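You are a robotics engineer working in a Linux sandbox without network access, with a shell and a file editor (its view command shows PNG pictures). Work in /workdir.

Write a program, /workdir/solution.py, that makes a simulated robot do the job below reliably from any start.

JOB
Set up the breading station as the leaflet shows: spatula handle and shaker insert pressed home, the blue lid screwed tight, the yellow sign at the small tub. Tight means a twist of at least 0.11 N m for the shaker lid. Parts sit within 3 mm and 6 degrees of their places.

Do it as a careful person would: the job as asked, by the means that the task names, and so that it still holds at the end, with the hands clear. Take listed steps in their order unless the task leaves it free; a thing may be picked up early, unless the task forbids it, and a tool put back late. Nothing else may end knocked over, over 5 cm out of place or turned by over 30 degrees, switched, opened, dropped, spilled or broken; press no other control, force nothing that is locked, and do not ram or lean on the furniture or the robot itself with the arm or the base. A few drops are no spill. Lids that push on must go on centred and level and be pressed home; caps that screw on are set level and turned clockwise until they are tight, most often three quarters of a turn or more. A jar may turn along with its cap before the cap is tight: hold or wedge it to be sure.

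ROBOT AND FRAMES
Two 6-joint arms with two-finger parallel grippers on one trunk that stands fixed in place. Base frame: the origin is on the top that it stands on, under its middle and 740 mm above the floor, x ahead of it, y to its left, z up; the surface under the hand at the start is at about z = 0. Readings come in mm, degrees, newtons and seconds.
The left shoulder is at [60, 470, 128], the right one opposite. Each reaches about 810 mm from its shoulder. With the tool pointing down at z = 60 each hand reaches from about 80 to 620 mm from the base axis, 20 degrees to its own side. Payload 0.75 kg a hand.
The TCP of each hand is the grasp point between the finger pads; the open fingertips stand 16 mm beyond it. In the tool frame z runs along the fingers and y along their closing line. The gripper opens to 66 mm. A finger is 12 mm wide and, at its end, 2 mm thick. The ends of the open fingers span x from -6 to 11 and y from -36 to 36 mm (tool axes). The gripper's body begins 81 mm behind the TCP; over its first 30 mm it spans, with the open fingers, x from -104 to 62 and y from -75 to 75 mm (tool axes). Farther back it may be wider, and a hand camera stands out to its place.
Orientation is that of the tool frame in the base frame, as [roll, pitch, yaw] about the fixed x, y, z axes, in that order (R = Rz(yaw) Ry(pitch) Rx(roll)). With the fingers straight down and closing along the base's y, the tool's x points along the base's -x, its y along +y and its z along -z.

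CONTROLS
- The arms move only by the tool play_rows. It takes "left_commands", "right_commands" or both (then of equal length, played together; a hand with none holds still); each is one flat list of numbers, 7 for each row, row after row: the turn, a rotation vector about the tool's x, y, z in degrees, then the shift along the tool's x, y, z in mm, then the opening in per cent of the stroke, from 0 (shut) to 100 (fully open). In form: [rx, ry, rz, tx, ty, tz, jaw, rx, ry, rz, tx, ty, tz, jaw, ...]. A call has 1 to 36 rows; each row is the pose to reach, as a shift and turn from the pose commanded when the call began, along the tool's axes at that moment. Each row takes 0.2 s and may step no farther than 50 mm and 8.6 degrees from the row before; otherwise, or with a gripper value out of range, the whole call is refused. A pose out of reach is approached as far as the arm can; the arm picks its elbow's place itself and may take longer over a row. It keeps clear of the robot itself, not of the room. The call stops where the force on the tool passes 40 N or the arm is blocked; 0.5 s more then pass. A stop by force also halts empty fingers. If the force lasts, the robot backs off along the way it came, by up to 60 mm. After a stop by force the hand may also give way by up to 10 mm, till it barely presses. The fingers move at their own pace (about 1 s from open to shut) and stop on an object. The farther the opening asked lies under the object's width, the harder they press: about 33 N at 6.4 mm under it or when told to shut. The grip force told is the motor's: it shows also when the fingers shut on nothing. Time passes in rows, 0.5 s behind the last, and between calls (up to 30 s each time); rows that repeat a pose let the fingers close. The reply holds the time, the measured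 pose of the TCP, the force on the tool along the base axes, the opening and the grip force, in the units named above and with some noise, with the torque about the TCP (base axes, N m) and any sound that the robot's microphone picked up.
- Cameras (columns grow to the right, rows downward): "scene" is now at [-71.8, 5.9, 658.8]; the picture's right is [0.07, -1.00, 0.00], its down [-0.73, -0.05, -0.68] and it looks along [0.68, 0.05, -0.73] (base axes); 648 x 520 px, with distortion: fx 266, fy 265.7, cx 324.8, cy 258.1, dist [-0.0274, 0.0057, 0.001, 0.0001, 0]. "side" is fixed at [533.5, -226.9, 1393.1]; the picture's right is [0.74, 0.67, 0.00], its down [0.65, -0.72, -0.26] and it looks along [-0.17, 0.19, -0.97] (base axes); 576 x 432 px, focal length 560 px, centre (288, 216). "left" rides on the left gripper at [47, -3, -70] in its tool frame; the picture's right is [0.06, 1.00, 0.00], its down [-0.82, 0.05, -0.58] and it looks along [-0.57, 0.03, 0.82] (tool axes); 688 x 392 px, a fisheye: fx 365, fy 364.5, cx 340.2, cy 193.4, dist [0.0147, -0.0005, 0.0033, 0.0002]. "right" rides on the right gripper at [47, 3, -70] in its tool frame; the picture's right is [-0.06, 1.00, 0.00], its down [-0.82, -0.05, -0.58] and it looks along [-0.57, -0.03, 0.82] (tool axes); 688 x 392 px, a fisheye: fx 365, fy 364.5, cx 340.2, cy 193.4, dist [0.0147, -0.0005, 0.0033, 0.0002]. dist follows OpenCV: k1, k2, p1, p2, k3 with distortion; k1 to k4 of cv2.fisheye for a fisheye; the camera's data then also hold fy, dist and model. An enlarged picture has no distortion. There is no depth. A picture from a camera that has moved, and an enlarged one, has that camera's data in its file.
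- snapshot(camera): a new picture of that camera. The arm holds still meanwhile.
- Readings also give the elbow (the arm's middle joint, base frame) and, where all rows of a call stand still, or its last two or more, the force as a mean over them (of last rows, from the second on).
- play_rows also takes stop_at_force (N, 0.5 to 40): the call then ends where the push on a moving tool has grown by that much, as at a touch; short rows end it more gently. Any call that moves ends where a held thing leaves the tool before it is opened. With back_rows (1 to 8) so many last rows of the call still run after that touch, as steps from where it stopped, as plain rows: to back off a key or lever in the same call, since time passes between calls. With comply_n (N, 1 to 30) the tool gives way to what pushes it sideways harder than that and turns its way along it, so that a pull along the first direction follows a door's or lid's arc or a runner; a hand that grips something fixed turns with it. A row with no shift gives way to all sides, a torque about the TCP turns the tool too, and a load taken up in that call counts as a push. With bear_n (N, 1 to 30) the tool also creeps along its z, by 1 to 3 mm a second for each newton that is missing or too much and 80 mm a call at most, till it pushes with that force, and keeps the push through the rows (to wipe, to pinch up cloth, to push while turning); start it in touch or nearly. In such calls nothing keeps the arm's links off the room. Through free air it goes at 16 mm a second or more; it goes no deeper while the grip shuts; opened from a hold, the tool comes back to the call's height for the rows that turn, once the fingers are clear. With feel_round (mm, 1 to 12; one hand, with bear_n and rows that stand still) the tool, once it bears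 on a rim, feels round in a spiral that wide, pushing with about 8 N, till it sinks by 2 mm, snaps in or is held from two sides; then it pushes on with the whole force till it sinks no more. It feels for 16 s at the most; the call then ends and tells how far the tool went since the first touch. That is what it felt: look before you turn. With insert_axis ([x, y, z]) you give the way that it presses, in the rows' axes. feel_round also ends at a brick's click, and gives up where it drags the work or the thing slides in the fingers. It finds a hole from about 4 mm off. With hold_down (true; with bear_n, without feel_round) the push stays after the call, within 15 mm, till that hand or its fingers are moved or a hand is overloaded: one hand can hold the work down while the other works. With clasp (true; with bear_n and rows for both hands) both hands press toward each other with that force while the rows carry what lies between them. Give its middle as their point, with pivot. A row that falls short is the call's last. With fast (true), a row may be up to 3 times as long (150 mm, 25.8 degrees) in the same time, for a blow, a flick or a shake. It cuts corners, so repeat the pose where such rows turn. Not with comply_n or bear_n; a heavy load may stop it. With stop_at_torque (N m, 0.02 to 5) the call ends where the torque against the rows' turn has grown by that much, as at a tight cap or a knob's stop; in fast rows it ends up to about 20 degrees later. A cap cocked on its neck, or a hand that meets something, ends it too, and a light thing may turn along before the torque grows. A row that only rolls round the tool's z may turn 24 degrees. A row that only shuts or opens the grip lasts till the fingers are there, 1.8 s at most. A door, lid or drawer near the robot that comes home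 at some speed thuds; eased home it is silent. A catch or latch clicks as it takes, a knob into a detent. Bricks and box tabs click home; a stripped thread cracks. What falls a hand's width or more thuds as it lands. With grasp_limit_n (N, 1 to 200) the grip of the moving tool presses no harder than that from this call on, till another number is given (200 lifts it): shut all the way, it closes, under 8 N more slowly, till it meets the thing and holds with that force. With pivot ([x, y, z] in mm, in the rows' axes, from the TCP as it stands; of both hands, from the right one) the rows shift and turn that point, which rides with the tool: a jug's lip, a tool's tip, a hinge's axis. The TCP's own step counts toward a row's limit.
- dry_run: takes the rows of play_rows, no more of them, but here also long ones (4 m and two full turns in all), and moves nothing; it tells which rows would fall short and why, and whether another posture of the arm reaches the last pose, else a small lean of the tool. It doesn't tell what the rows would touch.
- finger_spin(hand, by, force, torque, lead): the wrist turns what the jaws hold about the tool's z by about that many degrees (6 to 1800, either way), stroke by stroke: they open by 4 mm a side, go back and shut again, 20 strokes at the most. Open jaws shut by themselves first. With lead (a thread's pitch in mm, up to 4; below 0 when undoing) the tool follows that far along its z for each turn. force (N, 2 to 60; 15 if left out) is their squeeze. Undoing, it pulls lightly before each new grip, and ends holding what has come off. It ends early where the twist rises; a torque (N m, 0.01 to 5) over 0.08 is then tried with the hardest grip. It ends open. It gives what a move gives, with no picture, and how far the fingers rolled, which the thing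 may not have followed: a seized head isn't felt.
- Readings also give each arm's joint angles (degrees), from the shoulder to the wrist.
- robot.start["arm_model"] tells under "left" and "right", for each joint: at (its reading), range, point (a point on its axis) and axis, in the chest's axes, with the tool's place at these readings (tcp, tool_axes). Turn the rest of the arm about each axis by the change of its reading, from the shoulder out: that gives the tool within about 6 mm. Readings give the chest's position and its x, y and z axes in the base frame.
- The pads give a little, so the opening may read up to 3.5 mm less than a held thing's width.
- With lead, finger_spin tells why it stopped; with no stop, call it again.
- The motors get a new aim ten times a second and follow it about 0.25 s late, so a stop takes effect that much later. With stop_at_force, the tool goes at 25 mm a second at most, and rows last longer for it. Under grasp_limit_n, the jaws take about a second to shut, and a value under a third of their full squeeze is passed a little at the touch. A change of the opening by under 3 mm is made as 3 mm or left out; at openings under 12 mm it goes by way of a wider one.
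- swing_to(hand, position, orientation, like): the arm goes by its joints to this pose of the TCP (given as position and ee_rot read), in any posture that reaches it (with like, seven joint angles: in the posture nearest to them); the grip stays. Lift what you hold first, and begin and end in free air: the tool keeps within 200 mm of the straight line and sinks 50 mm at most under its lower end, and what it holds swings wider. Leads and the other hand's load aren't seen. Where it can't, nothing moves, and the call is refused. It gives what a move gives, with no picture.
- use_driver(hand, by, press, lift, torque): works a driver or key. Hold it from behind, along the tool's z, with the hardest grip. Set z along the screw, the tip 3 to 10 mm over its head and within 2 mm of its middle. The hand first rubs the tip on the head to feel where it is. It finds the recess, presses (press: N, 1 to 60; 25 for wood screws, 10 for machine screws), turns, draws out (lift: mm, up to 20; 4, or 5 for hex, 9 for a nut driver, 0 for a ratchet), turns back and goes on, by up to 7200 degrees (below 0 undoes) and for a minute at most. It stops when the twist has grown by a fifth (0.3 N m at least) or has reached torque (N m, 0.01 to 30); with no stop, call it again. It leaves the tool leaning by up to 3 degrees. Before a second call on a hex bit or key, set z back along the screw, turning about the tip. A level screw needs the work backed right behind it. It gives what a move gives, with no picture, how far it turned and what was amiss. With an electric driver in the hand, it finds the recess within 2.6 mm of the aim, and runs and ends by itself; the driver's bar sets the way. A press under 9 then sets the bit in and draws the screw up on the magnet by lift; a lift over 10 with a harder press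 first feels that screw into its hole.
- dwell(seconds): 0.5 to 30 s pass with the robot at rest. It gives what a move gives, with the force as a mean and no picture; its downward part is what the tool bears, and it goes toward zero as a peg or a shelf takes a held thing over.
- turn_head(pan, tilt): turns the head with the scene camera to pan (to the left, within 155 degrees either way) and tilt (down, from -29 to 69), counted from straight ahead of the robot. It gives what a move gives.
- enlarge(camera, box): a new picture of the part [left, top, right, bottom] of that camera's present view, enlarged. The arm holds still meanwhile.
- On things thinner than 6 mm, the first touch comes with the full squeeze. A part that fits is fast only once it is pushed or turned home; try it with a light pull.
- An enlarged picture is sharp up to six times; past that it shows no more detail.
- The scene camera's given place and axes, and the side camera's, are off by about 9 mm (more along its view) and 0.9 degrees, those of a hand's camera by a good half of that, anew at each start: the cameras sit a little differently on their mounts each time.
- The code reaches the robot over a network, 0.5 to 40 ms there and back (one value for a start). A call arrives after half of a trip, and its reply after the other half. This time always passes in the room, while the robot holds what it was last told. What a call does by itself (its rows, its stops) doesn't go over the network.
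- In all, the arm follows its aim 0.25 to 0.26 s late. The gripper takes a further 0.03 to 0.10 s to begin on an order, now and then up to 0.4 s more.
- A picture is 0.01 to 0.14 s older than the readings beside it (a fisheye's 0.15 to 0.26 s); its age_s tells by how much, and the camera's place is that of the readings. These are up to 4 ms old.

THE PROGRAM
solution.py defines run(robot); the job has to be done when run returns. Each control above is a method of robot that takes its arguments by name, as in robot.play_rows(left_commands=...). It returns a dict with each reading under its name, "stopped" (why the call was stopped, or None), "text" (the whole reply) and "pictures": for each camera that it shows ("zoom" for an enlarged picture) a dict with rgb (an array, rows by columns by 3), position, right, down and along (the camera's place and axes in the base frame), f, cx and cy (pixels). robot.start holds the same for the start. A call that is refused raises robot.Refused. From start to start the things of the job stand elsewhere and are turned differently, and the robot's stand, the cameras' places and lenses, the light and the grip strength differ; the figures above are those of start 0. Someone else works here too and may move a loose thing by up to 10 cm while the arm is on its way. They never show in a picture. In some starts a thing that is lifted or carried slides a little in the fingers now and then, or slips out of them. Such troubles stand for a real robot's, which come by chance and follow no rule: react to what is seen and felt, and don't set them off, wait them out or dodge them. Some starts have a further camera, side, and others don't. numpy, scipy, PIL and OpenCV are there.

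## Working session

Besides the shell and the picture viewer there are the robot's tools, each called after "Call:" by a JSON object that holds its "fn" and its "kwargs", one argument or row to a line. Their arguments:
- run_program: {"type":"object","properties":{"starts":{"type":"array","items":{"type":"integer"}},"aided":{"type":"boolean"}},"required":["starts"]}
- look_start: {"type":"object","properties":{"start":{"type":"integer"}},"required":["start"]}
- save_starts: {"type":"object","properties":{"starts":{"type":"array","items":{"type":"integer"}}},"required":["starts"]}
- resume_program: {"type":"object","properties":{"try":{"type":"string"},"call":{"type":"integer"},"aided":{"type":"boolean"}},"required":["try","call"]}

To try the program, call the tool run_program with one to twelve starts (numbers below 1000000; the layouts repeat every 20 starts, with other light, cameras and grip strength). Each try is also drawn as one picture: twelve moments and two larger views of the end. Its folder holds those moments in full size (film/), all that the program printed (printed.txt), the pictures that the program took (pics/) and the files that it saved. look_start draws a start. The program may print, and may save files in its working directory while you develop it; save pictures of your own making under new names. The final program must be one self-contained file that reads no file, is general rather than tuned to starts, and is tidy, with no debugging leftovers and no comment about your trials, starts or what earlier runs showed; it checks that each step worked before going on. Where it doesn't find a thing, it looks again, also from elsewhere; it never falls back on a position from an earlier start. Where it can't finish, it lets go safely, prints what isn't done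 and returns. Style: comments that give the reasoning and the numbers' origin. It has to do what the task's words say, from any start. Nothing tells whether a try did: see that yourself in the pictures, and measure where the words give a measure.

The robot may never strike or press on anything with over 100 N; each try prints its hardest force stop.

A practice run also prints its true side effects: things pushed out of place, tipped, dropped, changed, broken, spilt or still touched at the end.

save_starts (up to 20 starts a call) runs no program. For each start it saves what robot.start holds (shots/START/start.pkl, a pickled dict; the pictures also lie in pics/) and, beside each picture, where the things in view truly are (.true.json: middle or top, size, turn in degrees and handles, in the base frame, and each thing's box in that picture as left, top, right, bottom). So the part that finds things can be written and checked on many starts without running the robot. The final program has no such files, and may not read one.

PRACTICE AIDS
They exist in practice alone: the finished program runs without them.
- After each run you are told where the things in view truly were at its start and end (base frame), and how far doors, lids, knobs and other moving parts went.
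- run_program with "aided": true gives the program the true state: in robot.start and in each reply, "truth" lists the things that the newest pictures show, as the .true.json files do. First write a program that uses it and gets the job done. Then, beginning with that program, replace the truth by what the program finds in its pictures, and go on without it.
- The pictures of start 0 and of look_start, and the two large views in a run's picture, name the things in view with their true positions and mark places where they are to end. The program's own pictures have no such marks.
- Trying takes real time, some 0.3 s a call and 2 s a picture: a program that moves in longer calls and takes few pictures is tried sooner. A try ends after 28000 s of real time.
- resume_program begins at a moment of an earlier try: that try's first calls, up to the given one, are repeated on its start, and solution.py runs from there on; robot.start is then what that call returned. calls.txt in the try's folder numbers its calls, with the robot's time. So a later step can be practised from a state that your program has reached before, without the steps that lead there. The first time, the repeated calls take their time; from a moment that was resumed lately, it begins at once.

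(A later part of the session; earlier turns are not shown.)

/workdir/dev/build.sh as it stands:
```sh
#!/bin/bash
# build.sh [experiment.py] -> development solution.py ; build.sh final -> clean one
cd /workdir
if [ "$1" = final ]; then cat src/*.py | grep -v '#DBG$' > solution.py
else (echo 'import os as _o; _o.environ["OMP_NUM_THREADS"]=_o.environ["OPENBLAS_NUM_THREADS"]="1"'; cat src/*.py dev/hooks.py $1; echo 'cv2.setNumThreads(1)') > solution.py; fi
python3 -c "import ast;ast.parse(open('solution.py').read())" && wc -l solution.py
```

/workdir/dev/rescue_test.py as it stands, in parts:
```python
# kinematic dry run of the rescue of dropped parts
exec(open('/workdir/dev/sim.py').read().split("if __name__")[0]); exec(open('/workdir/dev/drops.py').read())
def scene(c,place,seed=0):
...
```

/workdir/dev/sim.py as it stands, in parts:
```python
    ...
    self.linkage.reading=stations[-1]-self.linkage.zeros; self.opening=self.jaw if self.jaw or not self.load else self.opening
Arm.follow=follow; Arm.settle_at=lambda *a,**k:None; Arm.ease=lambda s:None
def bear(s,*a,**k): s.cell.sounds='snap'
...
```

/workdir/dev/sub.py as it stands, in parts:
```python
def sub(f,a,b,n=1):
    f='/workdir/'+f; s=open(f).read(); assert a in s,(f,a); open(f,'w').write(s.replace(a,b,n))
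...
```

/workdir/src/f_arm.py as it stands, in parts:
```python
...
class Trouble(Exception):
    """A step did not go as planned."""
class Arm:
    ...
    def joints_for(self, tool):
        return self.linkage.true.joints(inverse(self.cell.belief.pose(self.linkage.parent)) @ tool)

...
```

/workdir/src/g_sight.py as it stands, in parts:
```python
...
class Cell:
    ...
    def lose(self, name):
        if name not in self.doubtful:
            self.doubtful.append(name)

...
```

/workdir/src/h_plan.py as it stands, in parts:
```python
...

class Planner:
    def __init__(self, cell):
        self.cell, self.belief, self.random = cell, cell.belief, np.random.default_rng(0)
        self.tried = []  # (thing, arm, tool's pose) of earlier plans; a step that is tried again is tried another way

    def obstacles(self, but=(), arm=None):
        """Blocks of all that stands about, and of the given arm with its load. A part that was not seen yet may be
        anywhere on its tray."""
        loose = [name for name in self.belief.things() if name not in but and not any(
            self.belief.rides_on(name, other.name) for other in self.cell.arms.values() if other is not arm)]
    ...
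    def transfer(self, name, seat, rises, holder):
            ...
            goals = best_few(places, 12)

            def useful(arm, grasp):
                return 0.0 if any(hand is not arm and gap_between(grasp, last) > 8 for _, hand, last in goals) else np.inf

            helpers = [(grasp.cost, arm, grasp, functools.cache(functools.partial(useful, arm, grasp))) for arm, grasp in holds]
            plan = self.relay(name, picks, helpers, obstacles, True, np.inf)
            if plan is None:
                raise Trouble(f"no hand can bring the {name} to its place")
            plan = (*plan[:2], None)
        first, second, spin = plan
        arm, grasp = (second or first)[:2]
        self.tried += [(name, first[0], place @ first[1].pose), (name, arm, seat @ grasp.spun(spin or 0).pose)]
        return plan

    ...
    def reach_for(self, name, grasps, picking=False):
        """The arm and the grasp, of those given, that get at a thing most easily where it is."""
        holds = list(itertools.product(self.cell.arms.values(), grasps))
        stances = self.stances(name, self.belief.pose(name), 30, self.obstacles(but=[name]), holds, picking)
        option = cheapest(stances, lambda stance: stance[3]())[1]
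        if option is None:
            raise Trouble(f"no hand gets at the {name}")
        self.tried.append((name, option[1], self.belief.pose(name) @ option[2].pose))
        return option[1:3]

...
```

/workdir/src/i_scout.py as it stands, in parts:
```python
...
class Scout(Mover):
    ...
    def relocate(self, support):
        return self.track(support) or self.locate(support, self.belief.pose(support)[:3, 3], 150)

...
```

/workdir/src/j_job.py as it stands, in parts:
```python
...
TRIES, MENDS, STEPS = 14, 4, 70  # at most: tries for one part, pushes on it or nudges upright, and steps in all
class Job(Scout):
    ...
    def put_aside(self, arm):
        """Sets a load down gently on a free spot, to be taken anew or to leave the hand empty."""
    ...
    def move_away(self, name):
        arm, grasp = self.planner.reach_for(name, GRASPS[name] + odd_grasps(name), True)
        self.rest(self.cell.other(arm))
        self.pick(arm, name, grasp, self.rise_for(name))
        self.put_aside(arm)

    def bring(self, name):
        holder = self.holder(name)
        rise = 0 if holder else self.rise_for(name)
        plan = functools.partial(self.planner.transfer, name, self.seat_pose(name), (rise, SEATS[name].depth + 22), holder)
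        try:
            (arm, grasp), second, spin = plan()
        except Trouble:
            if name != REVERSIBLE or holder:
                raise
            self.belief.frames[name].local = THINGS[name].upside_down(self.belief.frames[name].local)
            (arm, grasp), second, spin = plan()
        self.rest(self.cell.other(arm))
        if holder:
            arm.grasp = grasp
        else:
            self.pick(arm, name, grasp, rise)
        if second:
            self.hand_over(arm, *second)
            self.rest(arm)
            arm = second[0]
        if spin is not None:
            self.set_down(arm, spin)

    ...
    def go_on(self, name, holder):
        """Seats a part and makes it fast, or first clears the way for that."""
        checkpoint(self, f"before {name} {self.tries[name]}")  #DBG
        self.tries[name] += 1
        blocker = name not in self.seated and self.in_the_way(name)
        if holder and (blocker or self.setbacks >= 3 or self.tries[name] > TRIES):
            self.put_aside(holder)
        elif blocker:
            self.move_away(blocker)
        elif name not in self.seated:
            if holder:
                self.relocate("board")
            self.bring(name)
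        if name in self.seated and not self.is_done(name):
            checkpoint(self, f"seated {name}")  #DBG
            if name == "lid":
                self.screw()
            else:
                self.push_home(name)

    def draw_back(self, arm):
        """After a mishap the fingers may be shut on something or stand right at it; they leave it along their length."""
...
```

```bash
cd /workdir && python3 - <<'E'
exec(open('dev/sub.py').read())
sub('dev/sim.py',"Arm.settle_at=lambda *a,**k:None;","Arm.settle_at=lambda s,goal,*a,**k:setattr(s.linkage,'reading',s.joints_for(goal)-s.linkage.zeros);")
sub('src/h_plan.py','''class Planner:
''','''class NoPlan(Trouble):
    """No grasp was found for a thing as it is believed to lie."""


class Planner:
''')
sub('src/h_plan.py','raise Trouble(f"no hand can bring the {name} to its place")','raise NoPlan(f"no hand can bring the {name} to its place")')
sub('src/h_plan.py','raise Trouble(f"no hand gets at the {name}")','raise NoPlan(f"no hand gets at the {name}")')
sub('src/j_job.py','''            (arm, grasp), second, spin = plan()
        except Trouble:''','''            (arm, grasp), second, spin = plan()
        except NoPlan:''')
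sub('src/j_job.py','''        if holder and (blocker or self.setbacks >= 3 or self.tries[name] > TRIES):
            self.put_aside(holder)
        elif blocker:
            self.move_away(blocker)
        elif name not in self.seated:
            if holder:
                self.relocate("board")
            self.bring(name)
''','''        try:
            if holder and (blocker or self.setbacks >= 3 or self.tries[name] > TRIES):
                self.put_aside(holder)
            elif blocker:
                self.move_away(blocker)
            elif name not in self.seated:
                if holder:
                    self.relocate("board")
                self.bring(name)
        except NoPlan:
            # Planning again helps only if the part lies otherwise than believed, so it is sought anew, a few times.
            self.tries[name] += 3
            if not holder:
                self.cell.lose(blocker or name)
            raise
''')
E
cat > /tmp/runsim.sh <<'E'
cd /workdir
python3 dev/sim.py 0 3 9 10 13 17 > /tmp/s1.txt 2>&1 &
python3 dev/sim.py 4 11 12 15 18 19 > /tmp/s2.txt 2>&1
wait
E
time bash /tmp/runsim.sh; cat /tmp/s1.txt /tmp/s2.txt | cut -c1-420
```

```text
0 81s rows 1684 a head [372,180][457,143]inf/3.7 handle [484,216][457,165]5.1/4.3 insert 0.3 lid 3.8 ll tub 1.7 ge tub 0.0 sifter 0.0 w sign 0.7 e sign 0.0 []
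3 72s rows 1624 a head [325,164][407,143]inf/3.7 handle [428,219][408,169]6.2/4.3 insert 0.3 lid 3.8 ll tub 2.4 ge tub 0.1 sifter 0.0! w sign 0.8 e sign 0.6 []
9 52s rows 1533 a head [459,198]0.8 handle [475,179]1.5 insert 0.1 lid 2.1 ll tub 1.0 ge tub 0.5 sifter 0.7 w sign 0.0 e sign 0.0 []
10 91s rows 1692 a head [333,201][457,143]inf/3.7 handle [459,226][457,165]inf/4.3 insert 1.2 lid 4.8/inf ll tub 3.0 ge tub 0.0 sifter 0.0!! w sign 1.2 e sign 0.0 []
13 44s rows 1502 a head [464,216]1.6 handle [488,183]2.2 insert 0.2 lid 3.0 ll tub 1.9 ge tub 0.1 sifter 0.2 w sign 0.1 e sign 0.0 []
17 60s rows 1635 a head [424,168]0.3 handle [483,185]1.2 insert 0.0 lid 1.2 ll tub 0.1 ge tub 0.1 sifter 0.0 w sign 3.4! e sign 0.0 []
4 75s rows 1683 a head [337,164][457,143]inf/3.7 handle [458,216][457,165]4.9/4.3 insert 0.3 lid 3.8 ll tub 2.4 ge tub 0.0 sifter 0.0 w sign 0.6 e sign 0.0 []
11 43s rows 1524 a head [459,198]0.8 handle [475,179]1.6 insert 0.1 lid 2.1 ll tub 1.0 ge tub 0.3 sifter 0.3 w sign 0.0 e sign 0.0 []
12 99s rows 1659 a head [372,201][457,143]inf/3.7 handle [492,216][457,165]inf/4.3 insert 1.1 lid 5.2/inf ll tub 3.0 ge tub 0.0 sifter 0.0!! w sign 1.2 e sign 0.0 []
15 45s rows 1523 a head [464,216]1.5 handle [483,183]2.3 insert 0.2 lid 2.9 ll tub 1.3 ge tub 0.0 sifter 0.2 w sign 0.1 e sign 0.0 []
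18 86s rows 1706 a head [378,164][457,143]inf/3.7 handle [478,227][457,165]inf/4.3 insert 1.3 lid 4.2/inf ll tub 3.1 ge tub 0.0 sifter 0.0! w sign 1.2 e sign 0.0 []
19 77s rows 1700 a head [330,186][457,143]inf/3.7 handle [469,216][457,165]inf/4.3 insert 1.2 lid 4.1/inf ll tub 3.0 ge tub 0.0 sifter 0.0!! w sign 1.2 e sign 0.1 []
real	7m9.769s
user	13m47.510s
sys	0m0.432s
```

```bash
cd /workdir
cp -r src /tmp/src_ctx11; dev/build.sh
```

```text
2854 solution.py
```

Call:
{"fn": "run_program", "kwargs": {
  "starts": [7000,7001,7003,7006,7009,7010,7012,7013,7014,7017,7018,7019]
}}

```text
start 7000: the program ran to its end; ended at 869 s after 591 calls; force stops 0; side effects: none; picture: runs/029_start7000/film.png
truly, at the start (base frame, mm): breading board middle [373.0, 67.0, 27.0], turned -90.0 degrees; small breading tub middle [269.0, 415.0, 26.0], turned -77.0 degrees; mayo sign middle [287.0, 296.0, 25.0], turned -77.0 degrees; large breading tub middle [432.0, 443.0, 29.0], turned -77.0 degrees; crumbs sign middle [365.0, 314.0, 25.0], turned -77.0 degrees; crumb sifter middle [439.0, -214.0, 33.0], turned -75.0 degrees; spatula head middle [364.0, -344.0, 42.0], turned -75.0 degrees; herb shaker middle [317.0, -225.0, 50.0], turned -75.0 degrees; spatula handle middle [484.0, -321.0, 89.0], turned -75.0 degrees; shaker insert middle [238.0, -251.0, 10.0], turned -75.0 degrees; shaker lid middle [269.0, -346.0, 17.0], turned -75.0 degrees; utensil tray middle [368.0, -279.0, 22.0], turned -75.0 degrees; breading station leaflet middle [623.0, 67.0, 133.0], turned -90.0 degrees; tub tray middle [367.0, 392.0, 7.0], turned -77.0 degrees
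truly, at the end (base frame, mm): breading board middle [373.0, 67.0, 27.0], turned -90.0 degrees; small breading tub middle [355.0, 149.0, 34.0], turned -90.0 degrees; mayo sign middle [271.0, 149.0, 33.0], turned -90.0 degrees; large breading tub middle [355.0, -7.0, 37.0], turned -90.0 degrees; crumbs sign middle [271.0, -6.0, 33.0], turned -90.0 degrees; crumb sifter middle [354.0, -6.0, 45.0], turned -90.0 degrees; spatula head middle [456.0, 153.0, 50.0], turned -90.0 degrees; herb shaker middle [456.0, -7.0, 58.0], turned -90.0 degrees; spatula handle middle [456.0, 153.0, 152.0], turned -89.0 degrees; shaker insert middle [456.0, -7.0, 101.0], turned 168.0 degrees; shaker lid middle [456.0, -7.0, 97.0], turned 45.0 degrees; tub tray middle [367.0, 392.0, 7.0], turned -77.0 degrees
The station is set up.
cpu 201 pictures 216

start 7001: the program ran to its end; ended at 1113 s after 728 calls; force stops 0; side effects: none; picture: runs/029_start7001/film.png
truly, at the start (base frame, mm): breading board middle [373.0, 67.0, 27.0], turned -90.0 degrees; small breading tub middle [271.0, 406.0, 26.0], turned -76.0 degrees; mayo sign middle [290.0, 287.0, 25.0], turned -76.0 degrees; large breading tub middle [434.0, 436.0, 29.0], turned -76.0 degrees; crumbs sign middle [368.0, 307.0, 25.0], turned -76.0 degrees; crumb sifter middle [411.0, -215.0, 33.0], turned -73.0 degrees; spatula head middle [343.0, -348.0, 42.0], turned -73.0 degrees; herb shaker middle [291.0, -231.0, 50.0], turned -73.0 degrees; spatula handle middle [462.0, -319.0, 89.0], turned -73.0 degrees; shaker insert middle [213.0, -260.0, 10.0], turned -73.0 degrees; shaker lid middle [248.0, -354.0, 17.0], turned -73.0 degrees; utensil tray middle [343.0, -283.0, 22.0], turned -73.0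 degrees; breading station leaflet middle [623.0, 67.0, 133.0], turned -90.0 degrees; tub tray middle [369.0, 384.0, 7.0], turned -76.0 degrees
truly, at the end (base frame, mm): breading board middle [376.0, 70.0, 27.0], turned -89.0 degrees; small breading tub middle [356.0, 151.0, 34.0], turned -89.0 degrees; mayo sign middle [273.0, 150.0, 33.0], turned -90.0 degrees; large breading tub middle [358.0, -5.0, 37.0], turned -90.0 degrees; crumbs sign middle [275.0, -5.0, 33.0], turned -89.0 degrees; crumb sifter middle [357.0, -6.0, 45.0], turned -89.0 degrees; spatula head middle [459.0, 155.0, 50.0], turned -90.0 degrees; herb shaker middle [460.0, -4.0, 58.0], turned -89.0 degrees; spatula handle middle [459.0, 155.0, 152.0], turned -88.0 degrees; shaker insert middle [460.0, -4.0, 101.0], turned -52.0 degrees; shaker lid middle [460.0, -4.0, 97.0], turned 1.0 degrees; tub tray middle [369.0, 384.0, 7.0], turned -76.0 degrees
the insert slipped out of the fingers
no free way for the left hand
The station is set up.
cpu 273 pictures 250

start 7003: the program ran to its end; ended at 2064 s after 1035 calls; force stops 0; side effects: none; picture: runs/029_start7003/film.png
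truly, at the start (base frame, mm): breading board middle [323.0, 117.0, 27.0], turned -90.0 degrees; small breading tub middle [250.0, 534.0, 26.0], turned -95.0 degrees; mayo sign middle [230.0, 415.0, 25.0], turned -95.0 degrees; large breading tub middle [414.0, 510.0, 29.0], turned -95.0 degrees; crumbs sign middle [310.0, 409.0, 25.0], turned -95.0 degrees; crumb sifter middle [392.0, -149.0, 33.0], turned -81.0 degrees; spatula head middle [305.0, -271.0, 42.0], turned -81.0 degrees; herb shaker middle [270.0, -148.0, 50.0], turned -81.0 degrees; spatula handle middle [427.0, -259.0, 89.0], turned -81.0 degrees; shaker insert middle [189.0, -166.0, 10.0], turned -81.0 degrees; shaker lid middle [211.0, -264.0, 17.0], turned -81.0 degrees; utensil tray middle [315.0, -207.0, 22.0], turned -81.0 degrees; breading station leaflet middle [573.0, 117.0, 133.0], turned -90.0 degrees; tub tray middle [336.0, 482.0, 7.0], turned -95.0 degrees
truly, at the end (base frame, mm): breading board middle [324.0, 118.0, 27.0], turned -90.0 degrees; small breading tub middle [305.0, 199.0, 34.0], turned -90.0 degrees; mayo sign middle [222.0, 200.0, 33.0], turned -90.0 degrees; large breading tub middle [306.0, 45.0, 37.0], turned -90.0 degrees; crumbs sign middle [222.0, 44.0, 33.0], turned -90.0 degrees; crumb sifter middle [305.0, 44.0, 45.0], turned -90.0 degrees; spatula head middle [407.0, 203.0, 50.0], turned -90.0 degrees; herb shaker middle [407.0, 44.0, 58.0], turned -91.0 degrees; spatula handle middle [407.0, 203.0, 152.0], turned -89.0 degrees; shaker insert middle [407.0, 44.0, 101.0], turned -168.0 degrees; shaker lid middle [407.0, 44.0, 97.0], turned -75.0 degrees; tub tray middle [335.0, 482.0, 7.0], turned -95.0 degrees
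The station is set up.
cpu 668 pictures 356

start 7006: the program ran to its end; ended at 931 s after 639 calls; force stops 0; side effects: none; picture: runs/029_start7006/film.png
truly, at the start (base frame, mm): breading board middle [373.0, 67.0, 27.0], turned -90.0 degrees; small breading tub middle [261.0, 453.0, 26.0], turned -80.0 degrees; mayo sign middle [271.0, 333.0, 25.0], turned -80.0 degrees; large breading tub middle [425.0, 471.0, 29.0], turned -80.0 degrees; crumbs sign middle [350.0, 346.0, 25.0], turned -80.0 degrees; crumb sifter middle [443.0, -217.0, 33.0], turned -84.0 degrees; spatula head middle [350.0, -334.0, 42.0], turned -84.0 degrees; herb shaker middle [322.0, -209.0, 50.0], turned -84.0 degrees; spatula handle middle [473.0, -329.0, 89.0], turned -84.0 degrees; shaker insert middle [240.0, -223.0, 10.0], turned -84.0 degrees; shaker lid middle [256.0, -322.0, 17.0], turned -84.0 degrees; utensil tray middle [364.0, -270.0, 22.0], turned -84.0 degrees; breading station leaflet middle [623.0, 67.0, 133.0], turned -90.0 degrees; tub tray middle [357.0, 424.0, 7.0], turned -80.0 degrees
truly, at the end (base frame, mm): breading board middle [373.0, 67.0, 27.0], turned -90.0 degrees; small breading tub middle [355.0, 148.0, 34.0], turned -90.0 degrees; mayo sign middle [271.0, 149.0, 33.0], turned -90.0 degrees; large breading tub middle [354.0, -6.0, 37.0], turned -90.0 degrees; crumbs sign middle [271.0, -7.0, 33.0], turned -90.0 degrees; crumb sifter middle [353.0, -6.0, 45.0], turned -90.0 degrees; spatula head middle [456.0, 153.0, 50.0], turned -90.0 degrees; herb shaker middle [456.0, -7.0, 58.0], turned -90.0 degrees; spatula handle middle [456.0, 153.0, 152.0], turned -91.0 degrees; shaker insert middle [456.0, -7.0, 101.0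], turned -167.0 degrees; shaker lid middle [456.0, -7.0, 97.0], turned -15.0 degrees; tub tray middle [356.0, 424.0, 7.0], turned -81.0 degrees
The station is set up.
cpu 195 pictures 226

start 7009: the program ran to its end; ended at 817 s after 572 calls; force stops 0; side effects: none; picture: runs/029_start7009/film.png
truly, at the start (base frame, mm): breading board middle [373.0, -33.0, 27.0], turned -90.0 degrees; small breading tub middle [242.0, 335.0, 26.0], turned -74.0 degrees; mayo sign middle [264.0, 216.0, 25.0], turned -74.0 degrees; large breading tub middle [403.0, 369.0, 29.0], turned -74.0 degrees; crumbs sign middle [341.0, 238.0, 25.0], turned -74.0 degrees; crumb sifter middle [432.0, -290.0, 33.0], turned -83.0 degrees; spatula head middle [340.0, -409.0, 42.0], turned -83.0 degrees; herb shaker middle [310.0, -284.0, 50.0], turned -83.0 degrees; spatula handle middle [462.0, -402.0, 89.0], turned -83.0 degrees; shaker insert middle [228.0, -299.0, 10.0], turned -83.0 degrees; shaker lid middle [246.0, -398.0, 17.0], turned -83.0 degrees; utensil tray middle [353.0, -345.0, 22.0], turned -83.0 degrees; breading station leaflet middle [634.0, -24.0, 133.0], turned -90.0 degrees; tub tray middle [340.0, 315.0, 7.0], turned -74.0 degrees
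truly, at the end (base frame, mm): breading board middle [373.0, -33.0, 27.0], turned -90.0 degrees; small breading tub middle [355.0, 49.0, 34.0], turned -90.0 degrees; mayo sign middle [271.0, 49.0, 33.0], turned -90.0 degrees; large breading tub middle [355.0, -106.0, 37.0], turned -90.0 degrees; crumbs sign middle [271.0, -107.0, 33.0], turned -90.0 degrees; crumb sifter middle [355.0, -107.0, 45.0], turned -90.0 degrees; spatula head middle [456.0, 52.0, 50.0], turned -90.0 degrees; herb shaker middle [456.0, -107.0, 58.0], turned -90.0 degrees; spatula handle middle [456.0, 52.0, 152.0], turned -91.0 degrees; shaker insert middle [456.0, -107.0, 101.0], turned 103.0 degrees; shaker lid middle [456.0, -107.0, 97.0], turned -90.0 degrees; utensil tray middle [353.0, -345.0, 22.0], turned -83.0 degrees; tub tray middle [341.0, 315.0, 7.0], turned -74.0 degrees
The station is set up.
cpu 178 pictures 210

start 7010: the program ran to its end; ended at 968 s after 681 calls; force stops 0; side effects: none; picture: runs/029_start7010/film.png
truly, at the start (base frame, mm): breading board middle [373.0, 117.0, 27.0], turned -90.0 degrees; small breading tub middle [281.0, 503.0, 26.0], turned -80.0 degrees; mayo sign middle [292.0, 383.0, 25.0], turned -80.0 degrees; large breading tub middle [445.0, 522.0, 29.0], turned -80.0 degrees; crumbs sign middle [371.0, 397.0, 25.0], turned -80.0 degrees; crumb sifter middle [431.0, -181.0, 33.0], turned -85.0 degrees; spatula head middle [336.0, -297.0, 42.0], turned -85.0 degrees; herb shaker middle [310.0, -172.0, 50.0], turned -85.0 degrees; spatula handle middle [459.0, -294.0, 89.0], turned -85.0 degrees; shaker insert middle [228.0, -184.0, 10.0], turned -85.0 degrees; shaker lid middle [243.0, -283.0, 17.0],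 turned -85.0 degrees; utensil tray middle [351.0, -233.0, 22.0], turned -85.0 degrees; breading station leaflet middle [623.0, 117.0, 133.0], turned -90.0 degrees; tub tray middle [378.0, 474.0, 7.0], turned -80.0 degrees
truly, at the end (base frame, mm): breading board middle [373.0, 117.0, 27.0], turned -90.0 degrees; small breading tub middle [355.0, 199.0, 34.0], turned -90.0 degrees; mayo sign middle [272.0, 198.0, 33.0], turned -90.0 degrees; large breading tub middle [355.0, 43.0, 37.0], turned -90.0 degrees; crumbs sign middle [269.0, 44.0, 33.0], turned -90.0 degrees; crumb sifter middle [354.0, 44.0, 45.0], turned -90.0 degrees; spatula head middle [456.0, 202.0, 50.0], turned -90.0 degrees; herb shaker middle [456.0, 43.0, 58.0], turned -90.0 degrees; spatula handle middle [456.0, 202.0, 152.0], turned -89.0 degrees; shaker insert middle [456.0, 43.0, 101.0], turned 122.0 degrees; shaker lid middle [456.0, 43.0, 97.0], turned -137.0 degrees; tub tray middle [377.0, 474.0, 7.0], turned -80.0 degrees
The station is set up.
cpu 205 pictures 236

start 7012: the program ran to its end; ended at 913 s after 614 calls; force stops 0; side effects: none; picture: runs/029_start7012/film.png
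truly, at the start (base frame, mm): breading board middle [373.0, 117.0, 27.0], turned -90.0 degrees; small breading tub middle [250.0, 494.0, 26.0], turned -78.0 degrees; mayo sign middle [265.0, 375.0, 25.0], turned -78.0 degrees; large breading tub middle [414.0, 518.0, 29.0], turned -78.0 degrees; crumbs sign middle [343.0, 391.0, 25.0], turned -78.0 degrees; crumb sifter middle [438.0, -160.0, 33.0], turned -71.0 degrees; spatula head middle [374.0, -296.0, 42.0], turned -71.0 degrees; herb shaker middle [318.0, -181.0, 50.0], turned -71.0 degrees; spatula handle middle [492.0, -263.0, 89.0], turned -71.0 degrees; shaker insert middle [241.0, -213.0, 10.0], turned -71.0 degrees; shaker lid middle [280.0, -305.0, 17.0], turned -71.0 degrees; utensil tray middle [373.0, -231.0, 22.0], turned -71.0 degrees; breading station leaflet middle [623.0, 117.0, 133.0], turned -90.0 degrees; tub tray middle [347.0, 468.0, 7.0], turned -78.0 degrees
truly, at the end (base frame, mm): breading board middle [373.0, 117.0, 27.0], turned -90.0 degrees; small breading tub middle [354.0, 199.0, 34.0], turned -90.0 degrees; mayo sign middle [272.0, 199.0, 33.0], turned -90.0 degrees; large breading tub middle [355.0, 43.0, 37.0], turned -90.0 degrees; crumbs sign middle [271.0, 43.0, 33.0], turned -90.0 degrees; crumb sifter middle [355.0, 42.0, 45.0], turned -90.0 degrees; spatula head middle [456.0, 202.0, 50.0], turned -90.0 degrees; herb shaker middle [456.0, 43.0, 58.0], turned -89.0 degrees; spatula handle middle [456.0, 202.0, 152.0], turned -88.0 degrees; shaker insert middle [456.0, 43.0, 101.0], turned 102.0 degrees; shaker lid middle [456.0, 43.0, 97.0], turned 16.0 degrees; tub tray middle [347.0, 468.0, 7.0], turned -78.0 degrees
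The station is set up.
cpu 217 pictures 218

start 7013: the program ran to its end; ended at 804 s after 548 calls; force stops 0; side effects: none; picture: runs/029_start7013/film.png
truly, at the start (base frame, mm): breading board middle [373.0, 17.0, 27.0], turned -90.0 degrees; small breading tub middle [249.0, 368.0, 26.0], turned -77.0 degrees; mayo sign middle [265.0, 249.0, 25.0], turned -77.0 degrees; large breading tub middle [412.0, 394.0, 29.0], turned -77.0 degrees; crumbs sign middle [343.0, 266.0, 25.0], turned -77.0 degrees; crumb sifter middle [446.0, -232.0, 33.0], turned -78.0 degrees; spatula head middle [365.0, -358.0, 42.0], turned -78.0 degrees; herb shaker middle [324.0, -237.0, 50.0], turned -78.0 degrees; spatula handle middle [487.0, -340.0, 89.0], turned -78.0 degrees; shaker insert middle [244.0, -259.0, 10.0], turned -78.0 degrees; shaker lid middle [271.0, -356.0, 17.0], turned -78.0 degrees; breading station leaflet middle [623.0, 17.0, 133.0], turned -90.0 degrees; utensil tray middle [372.0, -293.0, 22.0], turned -78.0 degrees; tub tray middle [347.0, 344.0, 7.0], turned -77.0 degrees
truly, at the end (base frame, mm): breading board middle [373.0, 17.0, 27.0], turned -90.0 degrees; small breading tub middle [354.0, 99.0, 34.0], turned -90.0 degrees; mayo sign middle [271.0, 99.0, 33.0], turned -90.0 degrees; large breading tub middle [354.0, -57.0, 37.0], turned -89.0 degrees; crumbs sign middle [271.0, -57.0, 33.0], turned -90.0 degrees; crumb sifter middle [354.0, -57.0, 45.0], turned -90.0 degrees; spatula head middle [456.0, 102.0, 50.0], turned -90.0 degrees; herb shaker middle [456.0, -57.0, 58.0], turned -90.0 degrees; spatula handle middle [456.0, 102.0, 152.0], turned -91.0 degrees; shaker insert middle [456.0, -57.0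, 101.0], turned -165.0 degrees; shaker lid middle [456.0, -57.0, 97.0], turned -30.0 degrees; tub tray middle [347.0, 344.0, 7.0], turned -77.0 degrees
The station is set up.
cpu 173 pictures 207

start 7014: the program ran to its end; ended at 961 s after 674 calls; force stops 0; side effects: none; picture: runs/029_start7014/film.png
truly, at the start (base frame, mm): breading board middle [373.0, 67.0, 27.0], turned -90.0 degrees; small breading tub middle [254.0, 404.0, 26.0], turned -80.0 degrees; mayo sign middle [265.0, 284.0, 25.0], turned -80.0 degrees; large breading tub middle [418.0, 423.0, 29.0], turned -80.0 degrees; crumbs sign middle [344.0, 298.0, 25.0], turned -80.0 degrees; crumb sifter middle [439.0, -197.0, 33.0], turned -76.0 degrees; spatula head middle [364.0, -327.0, 42.0], turned -76.0 degrees; herb shaker middle [318.0, -208.0, 50.0], turned -76.0 degrees; spatula handle middle [484.0, -304.0, 89.0], turned -76.0 degrees; shaker insert middle [239.0, -233.0, 10.0], turned -76.0 degrees; shaker lid middle [269.0, -328.0, 17.0], turned -76.0 degrees; utensil tray middle [368.0, -262.0, 22.0], turned -76.0 degrees; breading station leaflet middle [631.0, 55.0, 133.0], turned -89.0 degrees; tub tray middle [350.0, 375.0, 7.0], turned -80.0 degrees
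truly, at the end (base frame, mm): breading board middle [373.0, 66.0, 27.0], turned -90.0 degrees; small breading tub middle [355.0, 148.0, 34.0], turned -90.0 degrees; mayo sign middle [271.0, 149.0, 33.0], turned -91.0 degrees; large breading tub middle [353.0, -7.0, 37.0], turned -90.0 degrees; crumbs sign middle [271.0, -8.0, 33.0], turned -90.0 degrees; crumb sifter middle [353.0, -8.0, 45.0], turned -91.0 degrees; spatula head middle [456.0, 151.0, 50.0], turned -90.0 degrees; herb shaker middle [455.0, -8.0, 58.0], turned -90.0 degrees; spatula handle middle [456.0, 151.0, 152.0], turned -90.0 degrees; shaker insert middle [455.0, -8.0, 101.0], turned -165.0 degrees; shaker lid middle [455.0, -8.0, 97.0], turned -108.0 degrees; tub tray middle [350.0, 376.0, 7.0], turned -80.0 degrees
The station is set up.
cpu 205 pictures 236

start 7017: the program ran to its end; ended at 879 s after 582 calls; force stops 0; side effects: none; picture: runs/029_start7017/film.png
truly, at the start (base frame, mm): breading board middle [336.0, 67.0, 27.0], turned -179.0 degrees; small breading tub middle [286.0, 468.0, 26.0], turned -87.0 degrees; mayo sign middle [283.0, 347.0, 25.0], turned -87.0 degrees; large breading tub middle [451.0, 467.0, 29.0], turned -87.0 degrees; crumbs sign middle [363.0, 352.0, 25.0], turned -87.0 degrees; crumb sifter middle [434.0, -173.0, 33.0], turned -76.0 degrees; spatula head middle [357.0, -302.0, 42.0], turned -76.0 degrees; herb shaker middle [312.0, -182.0, 50.0], turned -76.0 degrees; spatula handle middle [477.0, -281.0, 89.0], turned -76.0 degrees; shaker insert middle [233.0, -206.0, 10.0], turned -76.0 degrees; shaker lid middle [262.0, -302.0, 17.0], turned -76.0 degrees; utensil tray middle [362.0, -237.0, 22.0], turned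 -76.0 degrees; breading station leaflet middle [623.0, 67.0, 133.0], turned -90.0 degrees; tub tray middle [378.0, 428.0, 7.0], turned -87.0 degrees
truly, at the end (base frame, mm): breading board middle [337.0, 68.0, 27.0], turned -179.0 degrees; small breading tub middle [419.0, 90.0, 34.0], turned -179.0 degrees; mayo sign middle [416.0, 173.0, 33.0], turned -179.0 degrees; large breading tub middle [263.0, 86.0, 37.0], turned -178.0 degrees; crumbs sign middle [261.0, 169.0, 33.0], turned -178.0 degrees; crumb sifter middle [262.0, 86.0, 45.0], turned -88.0 degrees; spatula head middle [424.0, -12.0, 50.0], turned -179.0 degrees; herb shaker middle [265.0, -16.0, 58.0], turned -178.0 degrees; spatula handle middle [424.0, -12.0, 152.0], turned -179.0 degrees; shaker insert middle [265.0, -16.0, 101.0], turned 1.0 degrees; shaker lid middle [265.0, -16.0, 97.0], turned 46.0 degrees; tub tray middle [378.0, 428.0, 7.0], turned -87.0 degrees
The station is set up.
cpu 201 pictures 210

start 7018: the program ran to its end; ended at 969 s after 662 calls; force stops 0; side effects: none; picture: runs/029_start7018/film.png
truly, at the start (base frame, mm): breading board middle [373.0, 117.0, 27.0], turned -90.0 degrees; small breading tub middle [247.0, 488.0, 26.0], turned -78.0 degrees; mayo sign middle [262.0, 368.0, 25.0], turned -78.0 degrees; large breading tub middle [411.0, 512.0, 29.0], turned -78.0 degrees; crumbs sign middle [340.0, 385.0, 25.0], turned -78.0 degrees; crumb sifter middle [439.0, -139.0, 33.0], turned -79.0 degrees; spatula head middle [357.0, -264.0, 42.0], turned -79.0 degrees; herb shaker middle [318.0, -142.0, 50.0], turned -79.0 degrees; spatula handle middle [478.0, -248.0, 89.0], turned -79.0 degrees; shaker insert middle [237.0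, -163.0, 10.0], turned -79.0 degrees; shaker lid middle [262.0, -260.0, 17.0], turned -79.0 degrees; utensil tray middle [364.0, -199.0, 22.0], turned -79.0 degrees; breading station leaflet middle [624.0, 105.0, 133.0], turned -90.0 degrees; tub tray middle [345.0, 462.0, 7.0], turned -78.0 degrees
truly, at the end (base frame, mm): breading board middle [373.0, 117.0, 27.0], turned -90.0 degrees; small breading tub middle [355.0, 199.0, 34.0], turned -90.0 degrees; mayo sign middle [272.0, 198.0, 33.0], turned -90.0 degrees; large breading tub middle [355.0, 42.0, 37.0], turned -90.0 degrees; crumbs sign middle [271.0, 43.0, 33.0], turned -90.0 degrees; crumb sifter middle [354.0, 44.0, 45.0], turned -90.0 degrees; spatula head middle [456.0, 201.0, 50.0], turned -91.0 degrees; herb shaker middle [456.0, 43.0, 58.0], turned -90.0 degrees; spatula handle middle [456.0, 201.0, 152.0], turned -89.0 degrees; shaker insert middle [456.0, 43.0, 101.0], turned 12.0 degrees; shaker lid middle [456.0, 43.0, 97.0], turned -92.0 degrees; tub tray middle [344.0, 463.0, 7.0], turned -78.0 degrees
The station is set up.
cpu 213 pictures 230

start 7019: the program ran to its end; ended at 925 s after 618 calls; force stops 0; side effects: none; picture: runs/029_start7019/film.png
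truly, at the start (base frame, mm): breading board middle [373.0, 117.0, 27.0], turned -90.0 degrees; small breading tub middle [264.0, 508.0, 26.0], turned -82.0 degrees; mayo sign middle [270.0, 388.0, 25.0], turned -82.0 degrees; large breading tub middle [429.0, 520.0, 29.0], turned -82.0 degrees; crumbs sign middle [349.0, 399.0, 25.0], turned -82.0 degrees; crumb sifter middle [435.0, -158.0, 33.0], turned -81.0 degrees; spatula head middle [347.0, -279.0, 42.0], turned -81.0 degrees; herb shaker middle [313.0, -156.0, 50.0], turned -81.0 degrees; spatula handle middle [469.0, -269.0, 89.0], turned -81.0 degrees; shaker insert middle [232.0, -173.0, 10.0], turned -81.0 degrees; shaker lid middle [253.0, -271.0, 17.0], turned -81.0 degrees; utensil tray middle [358.0, -215.0, 22.0], turned -81.0 degrees; breading station leaflet middle [623.0, 117.0, 133.0], turned -90.0 degrees; tub tray middle [359.0, 476.0, 7.0], turned -82.0 degrees
truly, at the end (base frame, mm): breading board middle [335.0, 169.0, 27.0], turned -91.0 degrees; small breading tub middle [318.0, 251.0, 34.0], turned -91.0 degrees; mayo sign middle [235.0, 252.0, 33.0], turned -91.0 degrees; large breading tub middle [315.0, 96.0, 37.0], turned -91.0 degrees; crumbs sign middle [233.0, 97.0, 33.0], turned -91.0 degrees; crumb sifter middle [316.0, 98.0, 45.0], turned -91.0 degrees; spatula head middle [419.0, 253.0, 50.0], turned -91.0 degrees; herb shaker middle [418.0, 95.0, 58.0], turned -91.0 degrees; spatula handle middle [419.0, 253.0, 152.0], turned -89.0 degrees; shaker insert middle [418.0, 95.0, 101.0], turned 13.0 degrees; shaker lid middle [418.0, 95.0, 97.0], turned -92.0 degrees; tub tray middle [359.0, 476.0, 7.0], turned -82.0 degrees
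The station is set up.
cpu 221 pictures 238
```

```bash
cd /workdir && python3 dev/sum.py 029 | cut -c1-260; echo; grep -nE "tracked board|enter board|SEATED|TROUBLE|NOTE" runs/029_start7019/log.txt | head -20; echo; grep -nE "TROUBLE|NOTE|SEATED|FIND|FOUND|found" runs/029_start7003/log.txt | cut -c1-200; echo;  grep -nE "TROUBLE|NOTE|SEATED|FIND|FOUND|found" runs/029_start7001/log.txt | cut -c1-200
```

```text
== 029_start7000  867.0 200.7  seated 10 
   311 feel shaker; 559 screw 63/-0.0; 571 screw 4/0.1
== 029_start7001 1112.1 273.1  seated 10 
   322 NOTE straightened [ 0.1 -0.1  0.3  0.2 -0.2  0.1] still False; 413 STOP insert stopped in row 1 (right hand): the held thing left the tool; the commanded pose is now the; 413 !the insert slipped out of the fingers; 421 FIND insert; 445 NOTE found insert
== 029_start7003 2062.3 668.2  seated 10 
   71 FIND large tub; 183 FIND small tub; 329 FIND large tub; 567 NOTE found large tub q 0.72 at [416 510  29] tilt 0; 567 FIND small tub; 834 FIND small tub; 1229 NOTE found small tub q 0.71 at [251 534  26] tilt 0; 1493 feel shaker; 1770 screw 64/0.5; 1783 s
== 029_start7006  929.3 194.6  seated 10 
   224 feel handle; 278 NOTE straightened [-0.5  0.5  0.4  0.1  0.  -0.3] still False; 594 screw 60/0.3; 608 screw 2/-0.1
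== 029_start7009  815.4 178.3  seated 10 
   507 screw 65/-0.3; 519 screw 2/-0.5
== 029_start7010  967.2 204.7  seated 10 
   644 screw 102/0.5; 665 screw 3/0.5
== 029_start7012  911.6 216.5  seated 10 
   600 screw 64/0.0; 611 screw 3/-0.4
== 029_start7013  802.1 173.1  seated 10 
   521 screw 64/0.1; 531 screw 1/-0.0
== 029_start7014  959.8 205.3  seated 10 
   509 feel lid; 632 screw 62/0.2; 645 screw 4/-0.1; 936 feel e sign
== 029_start7017  877.4 201.1  seated 10 
   136 feel a head; 559 screw 65/1.0; 570 screw 2/0.8
== 029_start7018  968.1 212.6  seated 10 
   294 NOTE straightened [ 0.4 -0.2  0.4  0.3 -0.4  0. ] still False; 645 screw 67/0.6; 664 screw 2/0.2
== 029_start7019  921.5 221.2  seated 10 
   145 tracked board [-38.1  52.3  -0.7]; 628 screw 63/0.1; 638 screw 2/0.2

18:  12.6   4.7    enter board [370.  118.9  -0. ] -90.6
154:  72.6  28.8    tracked board [0.2 0.  0. ]
269: 145.2  51.6    tracked board [-38.1  52.3  -0.7]
326: 167.6  55.8    tracked board [ 0.1  0.1 -0. ]
338: 167.6  57.3    SEATED spatula head fast False
349: 182.3  58.9    tracked board [ 0.  0. -0.]
510: 271.4  79.5    tracked board [-0.  -0.1 -0. ]
525: 271.4  81.4    SEATED spatula handle fast True
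536: 285.6  82.6    tracked board [0.  0.1 0. ]
676: 343.2  96.1    tracked board [-0.1 -0.  -0.1]
688: 343.2  97.6    SEATED shaker fast False
699: 359.2  98.9    tracked board [-0.1 -0.  -0. ]
836: 427.5 112.6    tracked board [ 0.2 -0.2 -0. ]
851: 427.5 114.0    SEATED insert fast True
864: 446.6 115.8    tracked board [ 0.  -0.1 -0. ]
987: 499.4 130.7    tracked board [ 0.1  0.  -0.1]
1002: 499.4 132.5    SEATED lid fast False
1035: 541.6 138.6    tracked board [ 0.  0. -0.]
1059: 563.8 140.7    tracked board [ 0.  -0.1 -0. ]
1084: 585.5 142.0    tracked board [ 0. -0. -0.]

163:  71.4  29.2    FIND large tub
267: 183.1  90.0    FIND small tub
405: 329.0 150.9    FIND large tub
633: 567.4 268.5 NOTE found large tub q 0.72 at [416 510  29] tilt 0 
634: 567.4 268.5    FIND small tub
896: 834.5 378.7    FIND small tub
1305:1229.3 538.0 NOTE found small tub q 0.71 at [251 534  26] tilt 0 
1454:1319.0 553.0    SEATED spatula head fast False
1656:1420.6 568.5    SEATED spatula handle fast True
1793:1499.8 578.6    SEATED shaker fast False
1942:1565.7 588.8    SEATED insert fast True
2119:1634.5 599.2    SEATED lid fast False
2460:1840.9 618.5    SEATED small tub fast False
2580:1903.1 638.1    SEATED large tub fast False
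2698:1944.9 645.0    SEATED sifter fast False
2826:1990.5 653.4    SEATED yellow sign fast False
2951:2047.5 666.3    SEATED orange sign fast False

391: 180.3  55.9    SEATED spatula head fast False
582: 285.8  79.2    SEATED spatula handle fast True
660: 322.8  85.4 NOTE straightened [ 0.1 -0.1  0.3  0.2 -0.2  0.1] still False
790: 374.4  98.7    SEATED shaker fast False
857: 413.1 108.2 TROUBLE the insert slipped out of the fingers
883: 421.1 110.6    FIND insert
914: 445.0 122.6 NOTE found insert q 1.05 at [409  81  20] tilt 166 
931: 460.5 143.7 TROUBLE no free way for the left hand
1117: 594.5 183.1    SEATED insert fast False
1297: 681.4 197.4    SEATED lid fast False
1627: 873.0 220.9    SEATED small tub fast False
1748: 935.2 245.5    SEATED large tub fast False
1892: 986.2 253.9    SEATED sifter fast False
2021:1033.5 262.2    SEATED yellow sign fast False
2160:1094.0 271.2    SEATED orange sign fast False
```

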